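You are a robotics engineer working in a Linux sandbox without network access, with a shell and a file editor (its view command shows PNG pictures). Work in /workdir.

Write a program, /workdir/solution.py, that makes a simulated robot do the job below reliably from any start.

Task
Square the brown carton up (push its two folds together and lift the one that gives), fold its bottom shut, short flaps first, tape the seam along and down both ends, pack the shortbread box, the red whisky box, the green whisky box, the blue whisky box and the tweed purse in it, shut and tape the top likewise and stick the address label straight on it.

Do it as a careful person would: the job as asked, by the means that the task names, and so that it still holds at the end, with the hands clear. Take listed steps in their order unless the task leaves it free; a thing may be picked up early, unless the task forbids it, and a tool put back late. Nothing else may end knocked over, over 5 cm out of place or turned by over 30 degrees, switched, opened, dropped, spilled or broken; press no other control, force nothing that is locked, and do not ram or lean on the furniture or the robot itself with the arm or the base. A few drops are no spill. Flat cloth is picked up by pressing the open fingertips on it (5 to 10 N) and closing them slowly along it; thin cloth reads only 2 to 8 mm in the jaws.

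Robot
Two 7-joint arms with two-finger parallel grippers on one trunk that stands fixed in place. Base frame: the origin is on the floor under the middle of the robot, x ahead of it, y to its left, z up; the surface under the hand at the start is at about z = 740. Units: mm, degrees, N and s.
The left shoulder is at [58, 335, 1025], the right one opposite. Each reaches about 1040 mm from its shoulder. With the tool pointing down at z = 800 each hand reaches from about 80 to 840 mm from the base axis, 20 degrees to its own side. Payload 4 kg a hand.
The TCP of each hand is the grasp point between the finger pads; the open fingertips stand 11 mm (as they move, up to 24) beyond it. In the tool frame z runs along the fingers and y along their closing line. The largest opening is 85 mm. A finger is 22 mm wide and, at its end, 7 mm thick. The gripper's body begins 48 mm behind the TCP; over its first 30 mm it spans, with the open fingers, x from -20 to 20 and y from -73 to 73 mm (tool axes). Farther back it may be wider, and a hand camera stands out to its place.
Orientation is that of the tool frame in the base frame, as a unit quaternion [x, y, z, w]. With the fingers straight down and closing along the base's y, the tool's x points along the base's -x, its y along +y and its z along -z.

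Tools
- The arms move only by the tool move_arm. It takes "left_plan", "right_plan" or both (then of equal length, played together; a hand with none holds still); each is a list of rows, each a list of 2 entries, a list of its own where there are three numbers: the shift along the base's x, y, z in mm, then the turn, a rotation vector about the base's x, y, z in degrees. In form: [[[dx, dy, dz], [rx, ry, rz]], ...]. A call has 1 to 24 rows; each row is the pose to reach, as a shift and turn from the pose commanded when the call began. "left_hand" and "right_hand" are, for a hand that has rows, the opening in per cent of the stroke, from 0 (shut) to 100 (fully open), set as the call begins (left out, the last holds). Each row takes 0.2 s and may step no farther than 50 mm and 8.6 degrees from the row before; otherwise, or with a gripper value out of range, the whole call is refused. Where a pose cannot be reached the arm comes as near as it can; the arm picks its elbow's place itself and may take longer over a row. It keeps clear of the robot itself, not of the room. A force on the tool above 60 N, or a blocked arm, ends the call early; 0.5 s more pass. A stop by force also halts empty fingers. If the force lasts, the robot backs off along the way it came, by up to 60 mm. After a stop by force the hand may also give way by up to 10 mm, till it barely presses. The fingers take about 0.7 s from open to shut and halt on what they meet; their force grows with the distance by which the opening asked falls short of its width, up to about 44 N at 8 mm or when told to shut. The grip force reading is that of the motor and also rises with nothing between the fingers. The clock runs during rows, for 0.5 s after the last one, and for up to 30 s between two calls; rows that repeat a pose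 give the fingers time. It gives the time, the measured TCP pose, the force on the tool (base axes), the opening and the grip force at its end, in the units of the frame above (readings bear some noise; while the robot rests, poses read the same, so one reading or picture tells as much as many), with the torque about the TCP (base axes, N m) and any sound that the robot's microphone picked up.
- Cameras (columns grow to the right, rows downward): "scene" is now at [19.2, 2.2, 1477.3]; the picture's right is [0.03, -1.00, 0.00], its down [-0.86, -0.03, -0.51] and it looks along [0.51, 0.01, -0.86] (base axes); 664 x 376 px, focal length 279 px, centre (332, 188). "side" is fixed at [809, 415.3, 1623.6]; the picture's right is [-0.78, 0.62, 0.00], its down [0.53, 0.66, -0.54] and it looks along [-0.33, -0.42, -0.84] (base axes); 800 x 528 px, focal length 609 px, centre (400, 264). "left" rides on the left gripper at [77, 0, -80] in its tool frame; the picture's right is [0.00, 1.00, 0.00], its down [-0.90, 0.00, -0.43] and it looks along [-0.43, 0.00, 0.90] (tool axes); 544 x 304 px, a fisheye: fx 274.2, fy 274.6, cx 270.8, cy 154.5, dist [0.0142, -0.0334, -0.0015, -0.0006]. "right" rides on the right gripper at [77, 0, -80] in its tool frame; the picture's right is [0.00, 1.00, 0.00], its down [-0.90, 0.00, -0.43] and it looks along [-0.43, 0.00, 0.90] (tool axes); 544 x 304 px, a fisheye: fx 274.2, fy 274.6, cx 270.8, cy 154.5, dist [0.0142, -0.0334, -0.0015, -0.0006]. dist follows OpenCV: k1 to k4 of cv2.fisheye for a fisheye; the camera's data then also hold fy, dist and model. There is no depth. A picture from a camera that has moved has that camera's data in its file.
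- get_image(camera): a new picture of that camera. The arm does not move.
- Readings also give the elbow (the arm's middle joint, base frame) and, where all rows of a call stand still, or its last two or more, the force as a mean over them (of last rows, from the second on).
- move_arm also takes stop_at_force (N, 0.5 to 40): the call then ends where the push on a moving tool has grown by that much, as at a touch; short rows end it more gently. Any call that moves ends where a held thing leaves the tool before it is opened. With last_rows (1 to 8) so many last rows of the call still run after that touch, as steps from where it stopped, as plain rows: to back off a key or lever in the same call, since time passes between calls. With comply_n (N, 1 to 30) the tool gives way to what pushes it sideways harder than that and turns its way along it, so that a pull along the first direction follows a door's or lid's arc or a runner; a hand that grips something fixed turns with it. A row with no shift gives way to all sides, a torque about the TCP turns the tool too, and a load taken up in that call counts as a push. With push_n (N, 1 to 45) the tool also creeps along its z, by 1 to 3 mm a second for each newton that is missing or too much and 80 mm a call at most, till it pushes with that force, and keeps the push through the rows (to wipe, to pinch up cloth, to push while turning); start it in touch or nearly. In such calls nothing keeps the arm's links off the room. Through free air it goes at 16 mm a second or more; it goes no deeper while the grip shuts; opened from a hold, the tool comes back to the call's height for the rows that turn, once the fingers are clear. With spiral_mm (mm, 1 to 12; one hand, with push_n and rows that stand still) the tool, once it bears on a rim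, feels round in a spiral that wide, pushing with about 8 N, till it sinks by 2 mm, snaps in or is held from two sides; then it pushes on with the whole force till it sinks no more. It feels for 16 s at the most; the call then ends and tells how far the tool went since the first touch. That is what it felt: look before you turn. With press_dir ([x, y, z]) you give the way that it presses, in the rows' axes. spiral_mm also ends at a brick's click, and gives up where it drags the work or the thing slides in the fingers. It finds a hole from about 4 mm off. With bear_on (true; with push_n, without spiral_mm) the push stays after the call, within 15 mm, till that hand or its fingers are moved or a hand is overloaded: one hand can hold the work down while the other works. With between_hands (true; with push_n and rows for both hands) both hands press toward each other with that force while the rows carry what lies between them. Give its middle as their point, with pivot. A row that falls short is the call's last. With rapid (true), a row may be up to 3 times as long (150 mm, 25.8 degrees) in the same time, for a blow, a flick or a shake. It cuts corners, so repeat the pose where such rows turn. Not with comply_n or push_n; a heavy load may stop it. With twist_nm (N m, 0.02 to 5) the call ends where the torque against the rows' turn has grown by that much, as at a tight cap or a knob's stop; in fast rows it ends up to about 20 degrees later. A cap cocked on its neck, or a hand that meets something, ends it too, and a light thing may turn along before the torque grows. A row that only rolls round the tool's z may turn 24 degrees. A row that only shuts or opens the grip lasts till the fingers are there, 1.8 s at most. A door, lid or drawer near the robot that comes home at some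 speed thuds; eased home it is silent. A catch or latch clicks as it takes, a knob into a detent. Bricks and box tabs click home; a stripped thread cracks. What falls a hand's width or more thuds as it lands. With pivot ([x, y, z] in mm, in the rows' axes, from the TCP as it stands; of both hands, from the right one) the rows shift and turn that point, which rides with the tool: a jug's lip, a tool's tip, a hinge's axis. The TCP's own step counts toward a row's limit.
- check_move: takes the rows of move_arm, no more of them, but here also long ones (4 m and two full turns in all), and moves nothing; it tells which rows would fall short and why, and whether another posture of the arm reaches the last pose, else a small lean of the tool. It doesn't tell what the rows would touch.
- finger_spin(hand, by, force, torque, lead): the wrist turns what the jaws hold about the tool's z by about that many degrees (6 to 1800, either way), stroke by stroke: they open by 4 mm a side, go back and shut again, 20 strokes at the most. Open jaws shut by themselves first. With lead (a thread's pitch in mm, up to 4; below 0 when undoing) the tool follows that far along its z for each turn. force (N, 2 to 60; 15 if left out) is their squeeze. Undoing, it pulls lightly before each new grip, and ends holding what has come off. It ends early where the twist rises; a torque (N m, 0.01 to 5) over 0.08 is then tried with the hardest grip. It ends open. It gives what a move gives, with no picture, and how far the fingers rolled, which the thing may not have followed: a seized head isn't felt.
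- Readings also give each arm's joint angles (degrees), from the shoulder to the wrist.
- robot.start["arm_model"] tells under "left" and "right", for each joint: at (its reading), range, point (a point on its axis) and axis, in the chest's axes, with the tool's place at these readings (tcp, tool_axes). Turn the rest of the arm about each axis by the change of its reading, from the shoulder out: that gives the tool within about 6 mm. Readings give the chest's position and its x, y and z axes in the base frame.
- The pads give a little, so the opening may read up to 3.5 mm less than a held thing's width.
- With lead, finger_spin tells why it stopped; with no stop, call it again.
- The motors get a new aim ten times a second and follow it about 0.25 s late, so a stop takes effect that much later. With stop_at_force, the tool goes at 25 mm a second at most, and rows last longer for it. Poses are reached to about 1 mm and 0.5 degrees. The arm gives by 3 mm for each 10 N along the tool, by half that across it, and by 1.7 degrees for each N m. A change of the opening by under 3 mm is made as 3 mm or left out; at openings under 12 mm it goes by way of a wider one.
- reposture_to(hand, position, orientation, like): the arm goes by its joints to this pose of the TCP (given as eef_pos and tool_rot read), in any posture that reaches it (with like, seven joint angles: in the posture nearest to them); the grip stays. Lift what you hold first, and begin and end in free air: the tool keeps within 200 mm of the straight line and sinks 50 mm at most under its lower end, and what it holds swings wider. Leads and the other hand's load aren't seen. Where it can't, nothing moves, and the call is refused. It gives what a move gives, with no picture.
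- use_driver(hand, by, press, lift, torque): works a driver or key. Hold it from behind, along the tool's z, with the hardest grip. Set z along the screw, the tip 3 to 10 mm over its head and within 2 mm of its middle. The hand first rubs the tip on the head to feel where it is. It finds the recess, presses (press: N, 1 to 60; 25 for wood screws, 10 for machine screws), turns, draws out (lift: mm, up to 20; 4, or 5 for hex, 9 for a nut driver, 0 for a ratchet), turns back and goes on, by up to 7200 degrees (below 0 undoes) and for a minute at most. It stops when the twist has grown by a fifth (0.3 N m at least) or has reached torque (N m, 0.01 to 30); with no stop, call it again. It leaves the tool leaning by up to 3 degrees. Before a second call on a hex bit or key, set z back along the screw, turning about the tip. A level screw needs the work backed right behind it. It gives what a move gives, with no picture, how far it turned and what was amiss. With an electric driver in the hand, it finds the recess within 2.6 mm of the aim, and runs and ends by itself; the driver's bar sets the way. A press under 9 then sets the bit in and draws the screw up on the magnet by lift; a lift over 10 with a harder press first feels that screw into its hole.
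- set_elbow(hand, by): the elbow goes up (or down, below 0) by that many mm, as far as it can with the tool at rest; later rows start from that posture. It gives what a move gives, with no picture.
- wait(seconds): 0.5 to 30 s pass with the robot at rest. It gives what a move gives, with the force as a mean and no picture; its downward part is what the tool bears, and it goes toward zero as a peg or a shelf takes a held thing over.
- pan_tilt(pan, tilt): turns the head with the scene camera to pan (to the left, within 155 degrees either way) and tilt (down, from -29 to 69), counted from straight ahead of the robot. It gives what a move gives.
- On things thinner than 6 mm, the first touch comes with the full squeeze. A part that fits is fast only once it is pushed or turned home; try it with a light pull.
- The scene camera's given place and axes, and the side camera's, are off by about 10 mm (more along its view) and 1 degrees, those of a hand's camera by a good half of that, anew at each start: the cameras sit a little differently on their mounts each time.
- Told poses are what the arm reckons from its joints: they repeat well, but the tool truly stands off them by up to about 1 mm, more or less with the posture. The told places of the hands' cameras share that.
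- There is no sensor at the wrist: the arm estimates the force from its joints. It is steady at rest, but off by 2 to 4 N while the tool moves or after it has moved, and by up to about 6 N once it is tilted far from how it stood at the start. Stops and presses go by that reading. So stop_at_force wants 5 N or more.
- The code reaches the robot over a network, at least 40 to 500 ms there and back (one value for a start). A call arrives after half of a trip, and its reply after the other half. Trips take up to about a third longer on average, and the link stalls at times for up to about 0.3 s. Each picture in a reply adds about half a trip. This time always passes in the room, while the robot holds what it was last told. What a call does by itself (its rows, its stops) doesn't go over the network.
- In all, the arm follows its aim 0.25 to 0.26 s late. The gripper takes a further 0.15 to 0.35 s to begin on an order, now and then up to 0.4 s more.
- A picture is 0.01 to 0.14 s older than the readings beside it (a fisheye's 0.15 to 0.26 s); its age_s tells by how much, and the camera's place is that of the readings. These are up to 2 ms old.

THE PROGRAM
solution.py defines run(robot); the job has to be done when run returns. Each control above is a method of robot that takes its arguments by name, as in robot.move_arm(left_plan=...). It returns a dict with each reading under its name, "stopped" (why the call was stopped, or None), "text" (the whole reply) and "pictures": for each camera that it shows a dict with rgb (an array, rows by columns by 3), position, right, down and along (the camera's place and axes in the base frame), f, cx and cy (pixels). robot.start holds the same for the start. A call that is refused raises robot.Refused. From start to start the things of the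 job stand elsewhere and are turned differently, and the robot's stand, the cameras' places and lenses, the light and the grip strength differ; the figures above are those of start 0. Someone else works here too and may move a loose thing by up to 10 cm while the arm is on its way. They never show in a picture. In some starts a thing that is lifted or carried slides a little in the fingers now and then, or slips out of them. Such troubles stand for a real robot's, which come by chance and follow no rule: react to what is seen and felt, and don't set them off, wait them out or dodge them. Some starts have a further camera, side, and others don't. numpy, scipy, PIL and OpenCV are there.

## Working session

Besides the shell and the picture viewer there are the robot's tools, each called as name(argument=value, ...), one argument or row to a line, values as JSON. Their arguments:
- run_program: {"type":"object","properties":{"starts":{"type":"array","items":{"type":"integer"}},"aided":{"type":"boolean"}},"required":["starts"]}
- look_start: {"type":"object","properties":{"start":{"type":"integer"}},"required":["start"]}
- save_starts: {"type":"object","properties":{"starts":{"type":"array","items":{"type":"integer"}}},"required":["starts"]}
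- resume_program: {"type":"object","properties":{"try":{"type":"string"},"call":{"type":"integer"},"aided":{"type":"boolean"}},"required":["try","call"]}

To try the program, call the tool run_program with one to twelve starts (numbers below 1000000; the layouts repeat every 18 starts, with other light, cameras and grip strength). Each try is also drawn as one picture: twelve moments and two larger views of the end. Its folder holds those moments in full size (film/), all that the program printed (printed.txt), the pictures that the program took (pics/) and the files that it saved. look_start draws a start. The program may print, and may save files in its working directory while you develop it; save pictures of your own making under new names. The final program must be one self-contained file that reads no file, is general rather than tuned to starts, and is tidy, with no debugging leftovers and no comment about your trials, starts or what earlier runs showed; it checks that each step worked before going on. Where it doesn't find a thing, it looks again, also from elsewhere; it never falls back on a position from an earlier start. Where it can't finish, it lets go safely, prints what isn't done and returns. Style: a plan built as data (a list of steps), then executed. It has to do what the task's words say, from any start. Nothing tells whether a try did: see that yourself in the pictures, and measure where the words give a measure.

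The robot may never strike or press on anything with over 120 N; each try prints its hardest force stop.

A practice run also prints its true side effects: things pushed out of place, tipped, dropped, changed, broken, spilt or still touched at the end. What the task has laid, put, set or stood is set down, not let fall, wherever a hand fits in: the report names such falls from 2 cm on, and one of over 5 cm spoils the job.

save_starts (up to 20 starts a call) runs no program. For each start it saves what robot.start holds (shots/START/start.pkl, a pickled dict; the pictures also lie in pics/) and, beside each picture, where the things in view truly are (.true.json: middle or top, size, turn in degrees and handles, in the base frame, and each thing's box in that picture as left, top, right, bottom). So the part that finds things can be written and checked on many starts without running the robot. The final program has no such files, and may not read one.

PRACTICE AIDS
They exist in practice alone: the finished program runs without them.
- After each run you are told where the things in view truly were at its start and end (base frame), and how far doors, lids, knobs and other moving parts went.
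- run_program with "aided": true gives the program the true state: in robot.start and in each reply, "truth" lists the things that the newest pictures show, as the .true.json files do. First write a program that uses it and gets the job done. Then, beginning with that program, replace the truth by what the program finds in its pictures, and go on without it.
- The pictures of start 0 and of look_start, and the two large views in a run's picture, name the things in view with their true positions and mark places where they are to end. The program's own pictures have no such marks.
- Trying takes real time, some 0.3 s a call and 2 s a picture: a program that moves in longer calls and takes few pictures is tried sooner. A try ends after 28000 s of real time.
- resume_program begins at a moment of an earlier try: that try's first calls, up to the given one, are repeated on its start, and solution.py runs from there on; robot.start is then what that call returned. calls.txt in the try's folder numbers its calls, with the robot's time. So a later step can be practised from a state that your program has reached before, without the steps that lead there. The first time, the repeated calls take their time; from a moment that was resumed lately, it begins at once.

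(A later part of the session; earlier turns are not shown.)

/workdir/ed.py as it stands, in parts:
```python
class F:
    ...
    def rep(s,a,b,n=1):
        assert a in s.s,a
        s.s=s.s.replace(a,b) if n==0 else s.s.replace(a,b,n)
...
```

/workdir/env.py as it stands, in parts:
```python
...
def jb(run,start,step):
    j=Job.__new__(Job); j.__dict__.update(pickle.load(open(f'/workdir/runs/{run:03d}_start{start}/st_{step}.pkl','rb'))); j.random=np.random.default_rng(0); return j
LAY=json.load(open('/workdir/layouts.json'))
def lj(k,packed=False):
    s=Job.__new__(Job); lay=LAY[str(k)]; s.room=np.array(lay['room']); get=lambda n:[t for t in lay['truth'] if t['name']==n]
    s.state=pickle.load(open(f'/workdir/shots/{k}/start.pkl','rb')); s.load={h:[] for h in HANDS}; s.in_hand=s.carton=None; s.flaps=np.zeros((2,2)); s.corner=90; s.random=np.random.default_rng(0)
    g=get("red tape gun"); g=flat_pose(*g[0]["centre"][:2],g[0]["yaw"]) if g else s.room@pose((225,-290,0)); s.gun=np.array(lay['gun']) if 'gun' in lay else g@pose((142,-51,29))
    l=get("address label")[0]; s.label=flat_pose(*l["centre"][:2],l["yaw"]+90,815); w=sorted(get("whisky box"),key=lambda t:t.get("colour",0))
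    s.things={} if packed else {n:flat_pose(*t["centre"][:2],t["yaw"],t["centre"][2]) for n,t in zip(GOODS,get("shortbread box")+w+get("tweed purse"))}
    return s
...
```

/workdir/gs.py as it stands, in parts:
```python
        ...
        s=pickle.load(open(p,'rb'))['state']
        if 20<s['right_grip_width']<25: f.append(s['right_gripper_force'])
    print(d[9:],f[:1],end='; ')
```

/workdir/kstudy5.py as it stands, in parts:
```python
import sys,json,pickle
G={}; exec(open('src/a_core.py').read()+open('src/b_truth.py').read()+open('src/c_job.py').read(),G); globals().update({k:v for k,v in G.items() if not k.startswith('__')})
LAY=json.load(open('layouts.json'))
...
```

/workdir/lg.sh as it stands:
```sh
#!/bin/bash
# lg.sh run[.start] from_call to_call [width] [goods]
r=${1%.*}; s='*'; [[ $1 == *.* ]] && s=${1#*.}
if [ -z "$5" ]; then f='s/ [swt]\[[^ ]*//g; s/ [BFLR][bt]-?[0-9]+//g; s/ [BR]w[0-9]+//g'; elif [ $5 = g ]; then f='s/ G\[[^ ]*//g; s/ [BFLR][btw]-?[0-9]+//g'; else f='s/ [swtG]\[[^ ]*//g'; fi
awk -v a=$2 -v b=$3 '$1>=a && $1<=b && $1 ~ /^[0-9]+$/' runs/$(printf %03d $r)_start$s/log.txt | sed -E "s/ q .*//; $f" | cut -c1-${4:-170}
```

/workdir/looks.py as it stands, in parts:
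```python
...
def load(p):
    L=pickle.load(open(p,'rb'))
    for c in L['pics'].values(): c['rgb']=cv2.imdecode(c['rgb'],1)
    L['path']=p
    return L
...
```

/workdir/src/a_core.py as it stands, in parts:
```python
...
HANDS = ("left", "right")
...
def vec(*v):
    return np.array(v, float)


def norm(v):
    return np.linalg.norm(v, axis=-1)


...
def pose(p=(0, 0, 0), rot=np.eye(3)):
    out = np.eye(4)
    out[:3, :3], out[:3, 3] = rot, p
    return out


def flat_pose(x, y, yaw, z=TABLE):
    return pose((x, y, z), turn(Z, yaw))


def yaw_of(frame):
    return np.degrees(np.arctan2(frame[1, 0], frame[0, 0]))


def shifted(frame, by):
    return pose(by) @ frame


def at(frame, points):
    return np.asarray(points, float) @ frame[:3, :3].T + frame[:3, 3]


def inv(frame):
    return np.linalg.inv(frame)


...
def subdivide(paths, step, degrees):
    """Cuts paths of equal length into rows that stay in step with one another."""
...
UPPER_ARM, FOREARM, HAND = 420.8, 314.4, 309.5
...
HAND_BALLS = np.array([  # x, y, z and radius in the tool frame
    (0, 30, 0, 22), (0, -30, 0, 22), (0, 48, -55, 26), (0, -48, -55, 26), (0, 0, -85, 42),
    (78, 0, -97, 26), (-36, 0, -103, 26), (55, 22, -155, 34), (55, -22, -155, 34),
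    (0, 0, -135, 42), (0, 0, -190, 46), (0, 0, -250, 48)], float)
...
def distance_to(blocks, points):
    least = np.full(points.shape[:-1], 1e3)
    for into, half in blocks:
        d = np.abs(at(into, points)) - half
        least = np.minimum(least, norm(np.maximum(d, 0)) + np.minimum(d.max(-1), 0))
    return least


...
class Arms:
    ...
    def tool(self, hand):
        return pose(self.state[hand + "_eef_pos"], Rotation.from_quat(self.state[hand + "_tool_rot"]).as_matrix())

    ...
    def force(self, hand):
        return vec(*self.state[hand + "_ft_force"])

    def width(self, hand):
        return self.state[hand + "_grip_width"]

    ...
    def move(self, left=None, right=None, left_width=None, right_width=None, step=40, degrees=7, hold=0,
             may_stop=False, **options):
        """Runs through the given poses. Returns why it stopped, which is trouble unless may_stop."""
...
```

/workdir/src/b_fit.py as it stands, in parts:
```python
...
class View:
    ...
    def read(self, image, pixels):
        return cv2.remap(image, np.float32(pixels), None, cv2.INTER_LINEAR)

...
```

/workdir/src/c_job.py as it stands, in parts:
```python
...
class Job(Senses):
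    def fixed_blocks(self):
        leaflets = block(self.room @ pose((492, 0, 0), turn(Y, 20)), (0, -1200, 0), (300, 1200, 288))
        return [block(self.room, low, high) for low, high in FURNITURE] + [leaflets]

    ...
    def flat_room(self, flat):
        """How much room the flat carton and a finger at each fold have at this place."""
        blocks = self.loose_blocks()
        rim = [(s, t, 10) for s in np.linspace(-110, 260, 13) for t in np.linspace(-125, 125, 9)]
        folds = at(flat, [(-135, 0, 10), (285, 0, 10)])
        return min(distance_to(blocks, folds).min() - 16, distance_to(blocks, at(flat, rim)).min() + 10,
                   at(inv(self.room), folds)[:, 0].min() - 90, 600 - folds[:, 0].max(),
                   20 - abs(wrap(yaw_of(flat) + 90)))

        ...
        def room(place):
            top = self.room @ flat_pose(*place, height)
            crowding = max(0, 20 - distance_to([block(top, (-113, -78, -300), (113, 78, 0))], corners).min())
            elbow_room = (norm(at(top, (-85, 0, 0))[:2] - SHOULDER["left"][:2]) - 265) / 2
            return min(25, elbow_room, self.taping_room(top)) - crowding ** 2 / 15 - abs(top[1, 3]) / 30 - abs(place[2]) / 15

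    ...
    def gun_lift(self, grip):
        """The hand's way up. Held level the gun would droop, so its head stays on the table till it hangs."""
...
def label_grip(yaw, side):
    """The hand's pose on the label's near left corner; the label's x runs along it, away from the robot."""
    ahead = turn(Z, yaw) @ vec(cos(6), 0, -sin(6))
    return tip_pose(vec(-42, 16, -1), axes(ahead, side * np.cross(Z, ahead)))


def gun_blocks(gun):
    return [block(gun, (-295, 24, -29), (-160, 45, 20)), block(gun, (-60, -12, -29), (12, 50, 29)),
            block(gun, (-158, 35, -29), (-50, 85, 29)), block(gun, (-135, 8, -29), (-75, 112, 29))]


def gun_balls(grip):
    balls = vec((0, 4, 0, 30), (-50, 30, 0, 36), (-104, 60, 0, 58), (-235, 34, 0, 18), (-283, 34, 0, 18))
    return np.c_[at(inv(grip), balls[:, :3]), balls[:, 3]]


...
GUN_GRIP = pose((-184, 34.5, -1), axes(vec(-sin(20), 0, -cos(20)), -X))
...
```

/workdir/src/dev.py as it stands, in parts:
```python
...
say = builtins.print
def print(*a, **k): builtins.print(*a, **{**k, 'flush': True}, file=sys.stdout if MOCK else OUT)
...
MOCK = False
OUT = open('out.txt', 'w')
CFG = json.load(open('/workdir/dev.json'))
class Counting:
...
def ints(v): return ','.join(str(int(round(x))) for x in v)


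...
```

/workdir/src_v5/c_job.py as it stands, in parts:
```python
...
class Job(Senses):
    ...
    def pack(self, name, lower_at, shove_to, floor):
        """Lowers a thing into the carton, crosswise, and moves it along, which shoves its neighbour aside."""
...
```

```bash
cd /workdir && ./lg.sh 62.7 608 617 220; echo; grep -E "^(==|--)" runs/055_start26/log.txt | grep -A3 pack2 | head; ./lg.sh 55.26 340 362 250 g | sed -E 's/ C\[[^ ]*//; s/ [st]\[[^ ]*//g' | cut -c1-200
```

```text
608 l598,72,999 F1,-1,0 w0 r438,-302,959 F-2,1,-4 w22 C[467,139,792]y7t90 G[486,-281,965]y13t60 
612 l598,72,999 F0,0,0 w0 r566,-246,958 F-2,3,-5 w22 C[467,139,792]y7t90 G[613,-245,982]y-15t45 
613 l598,72,999 F0,-1,0 w0 r717,-422,907 F-3,2,-6 w22 C[467,139,792]y7t90 G[725,-367,911]y66t37 
614 l598,72,999 F0,0,1 w0 r742,-436,1000 F-3,2,-4 w22 C[467,139,792]y7t90 G[720,-413,955]y115t63 
615 l598,72,999 F2,1,1 w0 r619,-91,1028 F-2,2,2 w0 C[464,142,792]y8t90 G[608,-51,789]y-158t90 ['stopped (right hand): the held thing left the tool']
616 l598,71,1000 F2,1,1 w0 r620,-92,1028 F-3,2,1 w0 C[464,142,792]y8t90 G[608,-51,789]y-158t90 
617 l598,71,1000 F2,1,1 w0 r620,-92,1028 F-3,2,1 w0 C[464,142,792]y8t90 G[608,-51,789]y-158t90 

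== pack2 353
== pack3 398
== pack4 421
== pack5 445
340 l330,400,1080 F-1,-2,-1 w0 r693,-26,856 F0,2,1 w78 w[370,222,758]y82t0 w[474,318,758]y-120t0 w[642,304,758]y-123t0 
344 l330,400,1080 F-1,-2,-1 w0 r702,-26,776 F-1,0,2 w78 w[370,222,758]y82t0 w[474,318,758]y-120t0 w[642,304,758]y-123t0 
345 l330,400,1080 F-1,-2,-1 w0 r702,-26,776 F0,2,3 w54 w[370,222,758]y82t0 w[474,318,758]y-120t0 w[642,304,758]y-123t0 
346 l330,400,1080 F0,-2,-1 w0 r421,-27,976 F1,0,-1 w54 w[370,222,758]y82t0 w[474,318,758]y-120t0 w[642,304,758]y-123t0 
350 l330,400,1080 F-1,-2,-2 w0 r421,-27,807 F-1,-1,0 w54 w[370,222,758]y82t0 w[474,318,758]y-120t0 w[642,304,758]y-123t0 
351 l330,400,1080 F-2,-2,-2 w0 r421,-26,783 F-1,0,2 w54 w[370,222,758]y82t0 w[474,318,758]y-120t0 w[642,304,758]y-123t0 ['stopped in row 11 (right hand): the force on the tool changed by as 
352 l330,400,1080 F-2,-2,-2 w0 r421,-26,783 F0,0,2 w64 w[370,222,758]y82t0 w[474,318,758]y-120t0 w[642,304,758]y-123t0 
353 l330,400,1080 F-2,-2,-2 w0 r422,-27,978 F-1,1,1 w64 w[370,222,758]y82t0 w[474,318,758]y-120t0 w[642,304,758]y-123t0 
360 l330,400,1080 F-2,-2,0 w0 r330,-400,1080 F-3,-1,0 w64 w[370,222,758]y82t0 w[474,318,758]y-120t0 w[642,304,758]y-123t0 
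361 l330,400,1080 F-2,-2,0 w59 r330,-400,1080 F-3,-1,0 w64 w[370,222,758]y82t0 w[474,318,758]y-120t0 w[642,304,758]y-123t0 
362 l684,281,1174 F0,3,-1 w59 r330,-400,1080 F-1,0,1 w64 w[370,222,758]y82t0 w[474,318,758]y-120t0 w[642,304,758]y-123t0 
```

```bash
cd /workdir && ./lg.sh 55.26 366 376 300 g | sed -E 's/ [st]\[[^ ]*//g; s/ r3[^C]*//' | cut -c1-220; python - <<'E'
exec(open('env.py').read())
import re
# how often do goods slide in the fingers: offset of thing from tcp after the grip and above the carton
for d in sorted(glob.glob('runs/06[123]_*')):
    T=open(d+'/log.txt').read(); out=[]
    for m in re.finditer(r'== pack(\d).*?(?=\n== |\Z)',T,re.S):
        seg=m.group(0)
        if '-- put_thing' not in seg: continue
        a,b=seg.rsplit('-- put_thing',1)
        la=[l for l in a.split('\n') if l[:1].isdigit()][-2:]; lb=[l for l in b.split('\n') if l[:1].isdigit()][:2]
        r=[]
        for l in la+lb:
            tc=[vec(*eval(x)) for x in re.findall(r' [lr](-?\d+,-?\d+,\d+) F',l)]
            th=[(vec(*eval(x)),float(t)) for x,t in re.findall(r' [swt]\[([^\]]*)\]y-?\d+t([\d.]+)',l)]
            if not th: r.append('?'); continue
            dd,t,dz=min((norm(t-x),ti,(t-x)[2]) for t in tc for x,ti in th); r.append(f'{dd:.0f}'+(f't{t:.0f}' if t>3 else ''))
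        out.append('/'.join(r))
    print(d[5:],*out)
E
```

```text
368 l369,222,780 F-2,-2,-1 w59C[422,42,792]y13t90 w[370,222,758]y82t0 w[474,318,758]y-120t0 w[642,304,758]y-123t0 
369 l370,222,780 F-2,0,0 w36C[422,42,792]y13t90 w[371,221,758]y82t0 w[474,318,758]y-120t0 w[642,304,758]y-123t0 
370 l446,65,979 F-1,0,-2 w36C[422,42,792]y13t90 w[445,66,958]y-28t0 w[474,318,758]y-120t0 w[642,304,758]y-123t0 
371 l488,-23,979 F-1,1,-1 w36C[422,42,792]y13t90 w[474,318,758]y-120t0 w[489,-22,958]y-90t0 w[642,304,758]y-123t0 
061_start0 19/19/19/19 22/21/21/22 21/22/21/20 21/21/21/21 12/13/12/12
062_start1 19/19/19/19 21/22/21/22 21/21/21/21 22/22/22/22 12/12/13/12
062_start2
062_start3 19/20/19/19 23/22/25/26 22/29/28/28 22/22/22/21 17/17/17t9/17t9
062_start4
062_start5
062_start6 19/18/19/19 21/21/21/21 22/22/23/22 22/23/22/22 19/20/22t8/22t8
062_start7 18/18/18/19 21/21/21/21 21/21/21/21 22/22/22/22 12/12/11/11
062_start8
063_start10 23/23/23/23 22/22/22/21 22/22/22/22 22/22/21/22 13/13/13/14
063_start11 22/23/24t9/22t9 21/21/21/21 22/22/22/22 21/21/21/21 12/12/12/12
063_start2 19/19/19/20 21/22/22/21 22/22/21/22 22/23/23/23 13/13/13/14
063_start4
063_start5 18/18/19/19 22/23/22/23 21/21/21/21 22/22/21/22 13/12/12/12
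063_start7 19/25/25/24 21/22/22/21 21/22/22/21 21/21/20/21 13/14/12/12
063_start8 19/19/20/20 21/20/21/21 21/22/22/21 21/21/21/21 17/18/18t12/17t12
063_start9
```

```bash
cd /workdir && cat > solution.py <<'E'
exec(open('/workdir/runs/063_start9/solution.py').read().replace("OUT = open('out.txt', 'w')","OUT = sys.stdout"))
def run(robot):
    global LOG
    LOG = open('log.txt', 'w', buffering=1)
    job = Job(Counting(robot, 192))
    job.__dict__.update(pickle.load(open('/workdir/runs/063_start9/look_0190.pkl','rb'))['job'])
    job.aim = {h: job.tool(h) for h in HANDS}
    job.in_hand = GUN_GRIP; job.load['right'] = [gun_balls(GUN_GRIP)]
    rows = subdivide([[job.aim['right'], *job.gun_lift(GUN_GRIP)]], 14, 5)[0]
    for k in range(0, len(rows), 2):
        s = job.move(right=rows[k:k+2], may_stop=True)
        g = [t for t in job.state['truth'] if t['name'] == 'red tape gun']
        print(k + 2, ints(job.tool('right')[:3, 3]), 'F', job.force('right'), 'T', np.round(job.state['right_torque'], 2).tolist(), job.width('right'), job.state['right_gripper_force'],
              [(ints(at(inv(job.tool('right') @ inv(GUN_GRIP)), t['centre'])), t['tilt']) for t in g], s)
        if s: break
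E
sed -n 190,193p runs/063_start9/calls.txt
```

```text
190 440.2 s get_image
191 442.4 s move_arm
192 444.6 s move_arm
193 449.0 s move_arm
```

resume_program(
  try="063_start9",
  call=192,
  aided=true,
)

```text
start 9: the program ran to its end; ended at 453 s after 7 calls; force stops 0; side effects: none; picture: runs/064_start9/film.png
truly, at the start (base frame, mm): brown carton middle [559.0, 115.0, 742.0], turned -94.0 degrees; shortbread box middle [816.0, 100.0, 758.0], turned -112.0 degrees; brown carton inside top [515.0, 118.0, 818.0], turned -94.0 degrees; whisky box middle [459.0, 332.0, 758.0], turned -94.0 degrees; whisky box middle [529.0, 328.0, 758.0], turned -92.0 degrees; whisky box middle [668.0, 284.0, 758.0], turned 28.0 degrees; tweed purse middle [803.0, 240.0, 752.0], turned 94.0 degrees; address label middle [786.0, -260.0, 815.0], turned -94.0 degrees; white connector middle [503.0, 469.0, 748.0], turned 176.0 degrees; red connector middle [553.0, 465.0, 748.0], turned 176.0 degrees; yellow connector middle [455.0, 472.0, 748.0], turned 176.0 degrees; blue connector middle [603.0, 462.0, 748.0], turned 176.0 degrees; brown carton back bottom flap middle [461.0, -29.0, 751.0], turned to 0.0 degrees (shut 90.0, open 0.0); brown carton right bottom flap middle [463.0, -64.0, 744.0], turned to -0.0 degrees (shut 90.0, open 0.0); brown carton left bottom flap middle [477.0, 156.0, 748.0], turned to 0.0 degrees (shut 90.0, open 0.0); brown carton left wall middle [561.0, 150.0, 748.0], turned to 2.0 degrees (shut 90.0, open 0.0)
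truly, at the end (base frame, mm): brown carton middle [498.0, 163.0, 866.0], turned -171.0 degrees; shortbread box middle [816.0, 100.0, 758.0], turned -112.0 degrees; brown carton inside top [510.0, 87.0, 911.0], turned -171.0 degrees; whisky box middle [459.0, 332.0, 758.0], turned -94.0 degrees; whisky box middle [527.0, 297.0, 758.0], turned -92.0 degrees; whisky box middle [669.0, 291.0, 758.0], turned 23.0 degrees; tweed purse middle [803.0, 240.0, 752.0], turned 94.0 degrees; address label middle [786.0, -260.0, 815.0], turned -94.0 degrees; brown carton front bottom flap middle [503.0, 136.0, 943.0], turned to 46.9 degrees (shut 90.0, open 0.0); red tape gun middle [593.0, -140.0, 769.0], turned -62.0 degrees; brown carton back bottom flap middle [512.0, 39.0, 942.0], turned to 50.0 degrees (shut 90.0, open 0.0); brown carton right bottom flap middle [435.0, 74.0, 913.0], turned to 89.6 degrees (shut 90.0, open 0.0); brown carton left bottom flap middle [580.0, 100.0, 912.0], turned to 91.6 degrees (shut 90.0, open 0.0); oak stave middle [565.0, -366.0, 815.0], turned -4.0 degrees; brown carton back wall middle [517.0, 10.0, 866.0], turned to 92.4 degrees (shut 90.0, open 0.0); brown carton back top flap middle [517.0, 11.0, 778.0], turned to 1.1 degrees (shut 90.0, open 0.0)
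truly, parts that move: brown carton back bottom flap turns from 90 (shut) to 0 (open) degrees: 0 at the start, 0 to 86.1 on the way, 50 at the end; brown carton right bottom flap turns from 90 (shut) to 0 (open) degrees: -0 at the start, -0 to 147.9 on the way, 89.6 at the end; brown carton left bottom flap turns from 90 (shut) to 0 (open) degrees: 0 at the start, 0 to 151 on the way, 91.6 at the end; brown carton left wall turns from 90 (shut) to 0 (open) degrees: 2 at the start, 2 to 135 on the way, 87.6 at the end; brown carton back wall turns from 90 (shut) to 0 (open) degrees: 178 at the start, 45 to 178 on the way, 92.4 at the end; brown carton right wall turns from 90 (shut) to 0 (open) degrees: 2 at the start, 2 to 135 on the way, 87.6 at the end; brown carton front bottom flap turns from 90 (shut) to 0 (open) degrees: 0 at the start, 0 to 81.2 on the way, 46.9 at the end; brown carton back top flap turns from 90 (shut) to 0 (open) degrees: 0 at the start, -0.5 to 1.9 on the way, 1.1 at the end
2 518,-232,773 F [-0.3 -0.5 -3.6] T [0.16, 0.29, 0.04] 22.0 35.7 [('-140,52,1', 4)] None
4 513,-219,784 F [ 0.4  1.2 -2.6] T [-0.38, 0.27, -0.08] 22.0 35.1 [('-141,52,0', 11)] None
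6 510,-207,795 F [ 1.1 -0.6 -2.9] T [-0.06, 0.3, -0.13] 22.0 36.0 [('-141,52,1', 18)] None
8 509,-197,810 F [ 0.3  0.8 -3.4] T [-0.22, 0.33, 0.04] 22.0 35.7 [('-141,52,0', 24)] None
10 508,-188,825 F [ 0.8  0.6 -3.6] T [-0.25, 0.27, -0.01] 22.0 35.9 [('-141,52,0', 30)] None
12 517,-188,844 F [-0.3  0.1 -3. ] T [-0.09, 0.15, -0.11] 22.0 35.7 [('-141,51,0', 37)] None
14 525,-186,865 F [1.6 0.  0.4] T [-0.2, 0.08, 0.01] 0.0 28.8 [('-113,55,-107', 2)] stopped in row 2 (right hand): the held thing left the tool; the commanded pose is now the measured one
```

```bash
cd /workdir
python mk.py && cat > k10.py <<'E'
exec(open('env.py').read())
QUIET=True
for k in range(18):
    j=lj(k,True); g0=j.gun.copy(); out=f"{k:2d} lab {ints((inv(j.room)@j.label)[:2,3])} y{yaw_of(inv(j.room)@j.label):3.0f} gun {ints((inv(j.room)@j.gun)[:2,3])} y{yaw_of(inv(j.room)@j.gun):3.0f}"
    balls = np.vstack([HAND_BALLS[2:], (0, 0, -HAND, 60)])
    for sh in (0,40):
        j.gun=shifted(g0,-sh*j.room[:3,0]); out+=' |'
        for yaw in (-90,-75,-60,-45,-30,-15):
            best=-1e3
            for side in (1,-1):
                grasp=j.label@label_grip(yaw,side)
                c=np.array([at(grasp@pose((0,0,-d)),balls[:,:3]) for d in (0,15,30,45)])
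                best=max(best,(distance_to(gun_blocks(j.gun)+j.fixed_blocks()[1:],c)-balls[:,3]).min())
            out+=f' {best:3.0f}'
    say(out)
E
python k10.py
```

```text
 0 lab 474,-304 y -7 gun 386,-358 y -5 | -10  41  34  19   2 -22 | -10  41  34  39  13  -5
 1 lab 433,-305 y -0 gun 353,-334 y -0 |  44  45  16   2 -24 -37 |  65  57  42  14  -4 -22
 2 lab 435,-303 y -0 gun 367,-341 y  0 |  46  44  18  -1 -23 -45 |  63  55  38  12  -4 -24
 3 lab 440,-302 y -0 gun 361,-333 y -0 |  44  45  17   2 -25 -37 |  59  51  43  15  -3 -22
 4 lab 470,-315 y 22 gun 367,-341 y -0 |  28   9  -7 -35 -40 -50 |  40  28   7 -14 -37 -46
 5 lab 437,-302 y  0 gun 358,-334 y  0 |  45  45  17   2 -25 -38 |  61  53  43  15  -3 -23
 6 lab 439,-297 y -9 gun 367,-341 y -0 |  10  48  46  20   1 -21 |  10  66  62  38  12  -5
 7 lab 494,-281 y-11 gun 347,-351 y -0 | -55  12  44  44  52  18 | -55  12  44  63  74  42
 8 lab 502,-290 y  5 gun 367,-341 y  0 |  12  44  39  21   1 -11 |  12  44  39  45  12  -8
 9 lab 442,-302 y  0 gun 367,-341 y  0 |  49  48  21   4 -19 -41 |  56  48  44  16  -1 -23
10 lab 436,-304 y -0 gun 356,-333 y -0 |  44  45  16   2 -24 -37 |  62  54  42  14  -4 -22
11 lab 435,-359 y 18 gun 367,-341 y  0 | -12 -22 -41 -42 -29 -20 |   2 -19 -36 -49 -43 -21
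12 lab 464,-300 y-31 gun 367,-341 y -0 | -150 -66  21  52  47  26 | -150 -66  21  52  47  52
13 lab 433,-304 y -0 gun 354,-334 y -0 |  43  44  16   1 -25 -37 |  65  57  42  14  -4 -22
14 lab 489,-311 y-18 gun 367,-341 y -0 | -94  -4  31  25  32   8 | -94  -4  31  49  57  24
15 lab 489,-306 y-23 gun 367,-341 y  0 | -126 -37  18  40  46  18 | -126 -37  18  48  46  40
16 lab 441,-301 y -0 gun 367,-341 y -0 |  50  49  21   4 -18 -42 |  57  49  44  16  -1 -22
17 lab 441,-301 y -0 gun 367,-341 y -0 |  50  49  21   4 -18 -42 |  57  49  44  16  -1 -22
```

```bash
cd /workdir && sed -i 's/for sh in (0,40):/for sh in (0,35,70,100,130):/; s/for yaw in (-90,-75,-60,-45,-30,-15):/for yaw in (-75,-60,-45):/; s/for k in range(18):/for k in (1,4,11):/' k10.py && python k10.py; grep -h -A12 "take_label" runs/06[123]_*/log.txt | grep "easiest.*\[-" | cut -c1-70 | grep -v "\['"
```

```text
 1 lab 433,-305 y -0 gun 353,-334 y -0 |  45  16   2 |  57  40  13 |  57  60  31 |  71  70  41 |  81  84  52
 4 lab 470,-315 y 22 gun 367,-341 y -0 |   9  -7 -35 |  26   4 -17 |  36  12  -7 |  48  19  -3 |  68  36   2
11 lab 435,-359 y 18 gun 367,-341 y  0 | -22 -41 -42 | -22 -36 -50 |   1 -18 -40 |  12  -3 -29 |  29   7  -9
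  easiest 21:[-45,1] 47:[-45,-1] 77:[-30,1] 254:[-30,-1] 265:[-20,1] 4
  easiest 39:[-30,1] 90:[-45,1] 114:[-45,-1] 201:[-20,1] 296:[-60,-1] 
  easiest 655:[-60,-1] 655:[-60,1] 1172:[-45,-1] 1172:[-45,1] 1429:[-2
  easiest 650:[-60,-1] 650:[-60,1] 1164:[-45,-1] 1164:[-45,1] 1424:[-2
  easiest 660:[-60,-1] 660:[-60,1] 1177:[-45,-1] 1177:[-45,1] 1436:[-2
  easiest 979:[-20,-1] 979:[-20,1] 1231:[-30,-1] 1231:[-30,1] 1534:[-4
  easiest 991:[-20,-1] 991:[-20,1] 1240:[-30,-1] 1240:[-30,1] 1534:[-4
  easiest 986:[-20,-1] 986:[-20,1] 1230:[-30,-1] 1230:[-30,1] 1534:[-4
  easiest 48:[-45,1] 108:[-60,1] 108:[-45,-1] 131:[-60,-1] 539:[-30,-1
  easiest 12:[-20,1] 13:[-30,-1] 13:[-30,1] 105:[-60,-1] 106:[-60,1] 1
  easiest 38:[-45,1] 188:[-60,1] 214:[-60,-1] 285:[-30,1] 404:[-45,-1]
```

```bash
cd /workdir && cat ed.py && python - <<'E'
from ed import F
with F('src/c_job.py') as f:
    f.rep('''        folds = at(flat, [(-135, 0, 10), (285, 0, 10)])
        return min(distance_to(blocks, folds).min() - 16, distance_to(blocks, at(flat, rim)).min() + 10,
''','''        folds = at(flat, [(-135, 0, 10), (285, 0, 10)])
        fingers = [(s, t * k, z) for s, t, z in ((-139, 26, 10), (288, 26, 10), (298, 49, 50)) for k in (-1, 0, 1)]
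        return min(distance_to(blocks, at(flat, fingers)).min() - 9, distance_to(blocks, at(flat, rim)).min() + 10,
''')
E
python mk.py; cat > k11.py <<'E'
exec(open('env.py').read())
for k in range(18):
    j=lj(k); c=([t for t in LAY[str(k)]['truth'] if t['name']=='brown carton']+[dict(centre=[506,77],yaw=-111)])[0]; j.flat=flat_pose(*c["centre"][:2],c["yaw"])
    out=f'{k:2d} now {ints((inv(j.room)@j.flat)[:2,3])} y{yaw_of(inv(j.room)@j.flat):.0f} room {j.flat_room(j.flat):.0f}'
    for P in (product(range(140, 221, 20), range(0, 91, 10), (-98, -90, -82)),product(range(120, 241, 20), range(-20, 111, 10), (-104,-97, -90, -83,-76))):
        r,p=max((j.flat_room(j.room@flat_pose(*p,0)),p) for p in P); out+=f' | {r:.0f} {p}'
    say(out)
E
python k11.py
```

```text
class F:
    def __init__(s,p): s.p='/workdir/'+p; s.s=open(s.p).read()
    def rep(s,a,b,n=1):
        assert a in s.s,a
        s.s=s.s.replace(a,b) if n==0 else s.s.replace(a,b,n)
    def between(s,a,b,new):
        i=s.s.index(a); j=s.s.index(b,i); s.s=s.s[:i]+new+s.s[j:]
    def __enter__(s): return s
    def __exit__(s,t,*a):
        if t is None: open(s.p,'w').write(s.s)
 0 now 222,49 y-82 room -12 | 10 (220, 80, -82) | 10 (220, 80, -83)
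 1 now 186,57 y-90 room -17 | 7 (160, 50, -98) | 14 (120, 50, -90)
 2 now 187,57 y-90 room -13 | 15 (200, 80, -98) | 17 (120, 40, -90)
 3 now 189,57 y-90 room -17 | 5 (180, 50, -98) | 10 (120, 40, -90)
 4 now 206,-10 y-0 room -164 | 11 (140, 40, -90) | 15 (120, 40, -90)
 5 now 187,57 y-90 room -17 | 7 (160, 50, -98) | 15 (120, 50, -90)
 6 now 138,53 y-90 room -12 | 12 (200, 70, -98) | 11 (200, 70, -97)
 7 now 195,23 y-117 room -25 | 7 (140, 50, -90) | 15 (120, 50, -90)
 8 now 177,25 y-105 room -1 | 12 (180, 90, -90) | 12 (180, 90, -90)
 9 now 190,56 y-90 room -16 | 13 (140, 50, -90) | 16 (120, 40, -90)
10 now 187,57 y-90 room -17 | 19 (140, 90, -90) | 19 (140, 90, -90)
11 now 189,72 y-92 room -11 | 14 (160, 50, -98) | 15 (140, 50, -97)
12 now 209,50 y-88 room -17 | 10 (140, 30, -98) | 10 (140, 30, -97)
13 now 185,57 y-90 room -17 | 7 (160, 50, -98) | 15 (120, 50, -90)
14 now 164,45 y-57 room -61 | 17 (160, 60, -98) | 19 (160, 60, -97)
15 now 113,69 y-87 room -10 | 11 (140, 50, -90) | 14 (120, 40, -90)
16 now 190,57 y-90 room -16 | 13 (180, 50, -98) | 16 (120, 40, -90)
17 now 190,57 y-90 room -16 | 11 (180, 50, -98) | 10 (140, 30, -97)
```

```bash
cd /workdir && cat > jumps.py <<'E'
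import re,glob,sys,numpy as np
for d in sorted(sum([glob.glob(f'runs/{int(a):03d}_*') for a in sys.argv[1:]],[])):
    last={}; step=''; seen=[]
    for l in open(d+'/log.txt'):
        if l.startswith('--'): step=l.split()[1]
        if not l[0].isdigit(): continue
        tc=np.array([eval(x) for x in re.findall(r' [lr](-?\d+,-?\d+,\d+) F',l)],float)
        th=[(n,np.array(eval(x),float),int(y)) for n,x,y in re.findall(r' ([swtCG])\[([^\]]*)\]y(-?\d+)',l)]
        for n,p,y in th:
            L=last.setdefault(n,[])
            if len(L)<(3 if n=='w' else 1) and all(np.linalg.norm(p-q[0])>25 for q in L): L.append([p,y,tc,l.split()[0]]); continue
            q=min(L,key=lambda q:np.linalg.norm(p-q[0])); dd=np.linalg.norm(p-q[0])
            near=min(np.linalg.norm(tc-p,axis=1).min(),np.linalg.norm(q[2]-q[0],axis=1).min())
            if dd>14 and abs(p[2]-q[0][2])<3 and (n in 'swt' and p[2]<760 and near>50 or n=='G' and p[2]<772 and near>90 or n=='C' and min(tc[:,2].min(),q[2][:,2].min())>p[2]+100):
                seen.append(f"{n}@{q[3]}-{l.split()[0]}:{step} {(p-q[0])[:2].astype(int)} y{y-q[1]} hand {near:.0f}")
            q[:]=p,y,tc,l.split()[0]
    print(d[5:],'; '.join(seen))
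E
python jumps.py 55 61 62 63 | cut -c1-400
```

```text
055_start19 
055_start22 G@39-84: [ -2 -22] y0 hand 227; w@374-374: [ 99 -10] y-6 hand 359
055_start24 w@76-77: [ 1 16] y-3 hand 229
055_start25 
055_start26 C@4-66: [ 1 15] y11 hand 172
055_start29 
055_start3 
055_start32 
061_start0 w@357-357:put_thing [ 275 -128] y-64 hand 326
062_start1 
062_start2 C@196-200:tape_ready [-29  30] y6 hand 183; C@215-218:tape_ready [-74  91] y-8 hand 195
062_start3 
062_start4 C@197-198:bend [-3 35] y1 hand 133; C@208-212:bend [ 1 14] y0 hand 121; C@214-218:bend [71 13] y332 hand 134; C@232-236:bend [ 8 17] y-1 hand 120; C@242-243:bend [-10  18] y8 hand 132
062_start5 
062_start6 w@81-82:square_up [ 1 17] y0 hand 239
062_start7 
062_start8 
063_start10 C@69-71:square_up [  0 -16] y0 hand 123; w@144-145:place_for_tape [ 6 19] y2 hand 179; w@339-340:take_thing [-15   0] y-3 hand 70; w@374-374:put_thing [ 215 -158] y162 hand 321
063_start11 
063_start2 C@69-70:square_up [  1 -15] y1 hand 122; C@70-72:square_up [  1 -19] y-1 hand 122
063_start4 
063_start5 
063_start7 
063_start8 
063_start9 C@65-66:square_up [  0 -17] y-1 hand 122; w@86-87:roll_over [ -2 -36] y-2 hand 90; C@321-325:bend [ -1 -16] y0 hand 126
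```

```bash
cd /workdir && python - <<'E'
exec(open('env.py').read())
for d in sorted(glob.glob('runs/06[123]_*')):
    r,s=int(d[5:8]),int(d[14:]); j=jb(r,s,'square'); t=lj(s%18)
    c=([x for x in LAY[str(s)]['truth'] if x['name']=='brown carton']+[dict(centre=[506,77],yaw=-111)])[0]
    out=[min(norm((p-q)[:2,3]) for q in t.things.values()) for p in j.things.values()]+[norm((j.gun-t.gun)[:2,3]),norm((j.label-t.label)[:2,3]),norm(j.flat[:2,3]-c['centre'][:2])]
    say(d[5:],ints(out))
E
./lg.sh 55.22 368 376 300 g | sed -E 's/ [st]\[[^ ]*//g' | cut -c1-220
```

```text
061_start0 1,0,1,1,4,3,1,1
062_start1 1,1,1,0,2,2,2,1
062_start2 1,2,0,2,1,15,1,2
062_start3 2,1,0,0,5,2,3,2
062_start4 2,1,1,0,3,34,2,0
062_start5 1,0,0,1,4,1,1,1
062_start6 2,1,0,1,6,55,1,0
062_start7 1,1,0,2,2,2,2,0
062_start8 2,1,1,1,6,33,1,1
063_start10 0,1,0,1,1,1,1,1
063_start11 3,2,1,1,4,48,1,1
063_start2 2,2,1,2,1,15,3,2
063_start4 2,1,1,1,4,34,1,1
063_start5 1,0,1,1,4,1,1,1
063_start7 1,1,0,2,2,2,2,0
063_start8 2,1,1,1,6,33,1,1
063_start9 1,1,0,1,2,10,3,1
368 l317,423,859 F2,-1,1 w58 r330,-400,1080 F2,1,1 w0 C[444,181,792]y0t90 w[317,423,758]y-78t0 w[405,397,758]y-74t0 w[504,387,758]y-80t0 
372 l317,423,779 F1,-2,2 w58 r330,-400,1080 F2,0,1 w0 C[444,181,792]y0t90 w[317,423,758]y-78t0 w[405,397,758]y-74t0 w[504,387,758]y-80t0 
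373 l317,423,779 F1,-3,1 w36 r330,-400,1080 F2,0,1 w0 C[444,181,792]y0t90 w[317,423,758]y-78t0 w[405,397,758]y-74t0 w[504,387,758]y-80t0 
374 l476,105,979 F-2,0,-2 w36 r330,-400,1080 F2,0,1 w0 C[444,181,792]y0t90 w[405,397,758]y-74t0 w[476,105,958]y-90t0 w[504,387,758]y-80t0 
```

```bash
cd /workdir && cat > upgun.py <<'E'
exec(open('env.py').read())
for d in sorted(glob.glob('runs/0[6-9]*_*/st_square.pkl')):
    r,s=int(d[5:8]),int(d.split('/')[1][9:]); j=jb(r,s,'square'); t=lj(s%18)
    if s<18 and 'gun' not in LAY[str(s)]: LAY[str(s)]['gun']=j.gun.tolist()
json.dump(LAY,open('layouts.json','w')); say([k for k in LAY if 'gun' not in LAY[k] and not any(t['name']=='red tape gun' for t in LAY[k]['truth'])])
E
python upgun.py; sed -i 's/for k in (1,4,11):/for k in (2,4,6,8,9,11):/' k10.py; python k10.py; python k11.py | grep -E "^ ?(2|4|6|8|9|11) "
```

```text
['12', '14', '15', '16', '17']
 2 lab 435,-303 y -0 gun 355,-333 y -0 |  45  17   2 |  55  40  13 |  56  60  31 |  72  71  41 |  82  85  52
 4 lab 470,-315 y 22 gun 375,-308 y -1 | -18 -33 -50 |  -2 -24 -43 |  10  -6 -34 |  23   5 -10 |  44  14  -9
 6 lab 439,-297 y -9 gun 354,-287 y 17 |  34  17   3 |  52  40  17 |  57  57  28 |  69  62  43 |  69  62  66
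 8 lab 502,-290 y  5 gun 399,-330 y -2 |  15  20   5 |  38  39  15 |  44  39  35 |  44  39  43 |  44  51  60
 9 lab 442,-302 y  0 gun 361,-333 y  0 |  47  18   3 |  48  42  14 |  58  62  33 |  74  73  43 |  84  83  54
11 lab 435,-359 y 18 gun 323,-360 y-12 |   0 -22 -37 |  15  -4 -26 |  29   6 -11 |  44  16  -6 |  66  33  -6
 2 now 187,57 y-90 room -17 | 7 (200, 90, -98) | 14 (120, 50, -90)
 4 now 206,-10 y-0 room -164 | 0 (140, 50, -90) | 4 (120, 60, -83)
 6 now 138,53 y-90 room -12 | 0 (180, 90, -98) | 6 (200, 70, -104)
 8 now 177,25 y-105 room -8 | 14 (180, 90, -90) | 14 (180, 90, -90)
 9 now 190,56 y-90 room -17 | 8 (140, 50, -98) | 13 (120, 50, -90)
11 now 189,72 y-92 room -11 | 8 (140, 50, -98) | 9 (120, 60, -90)
```

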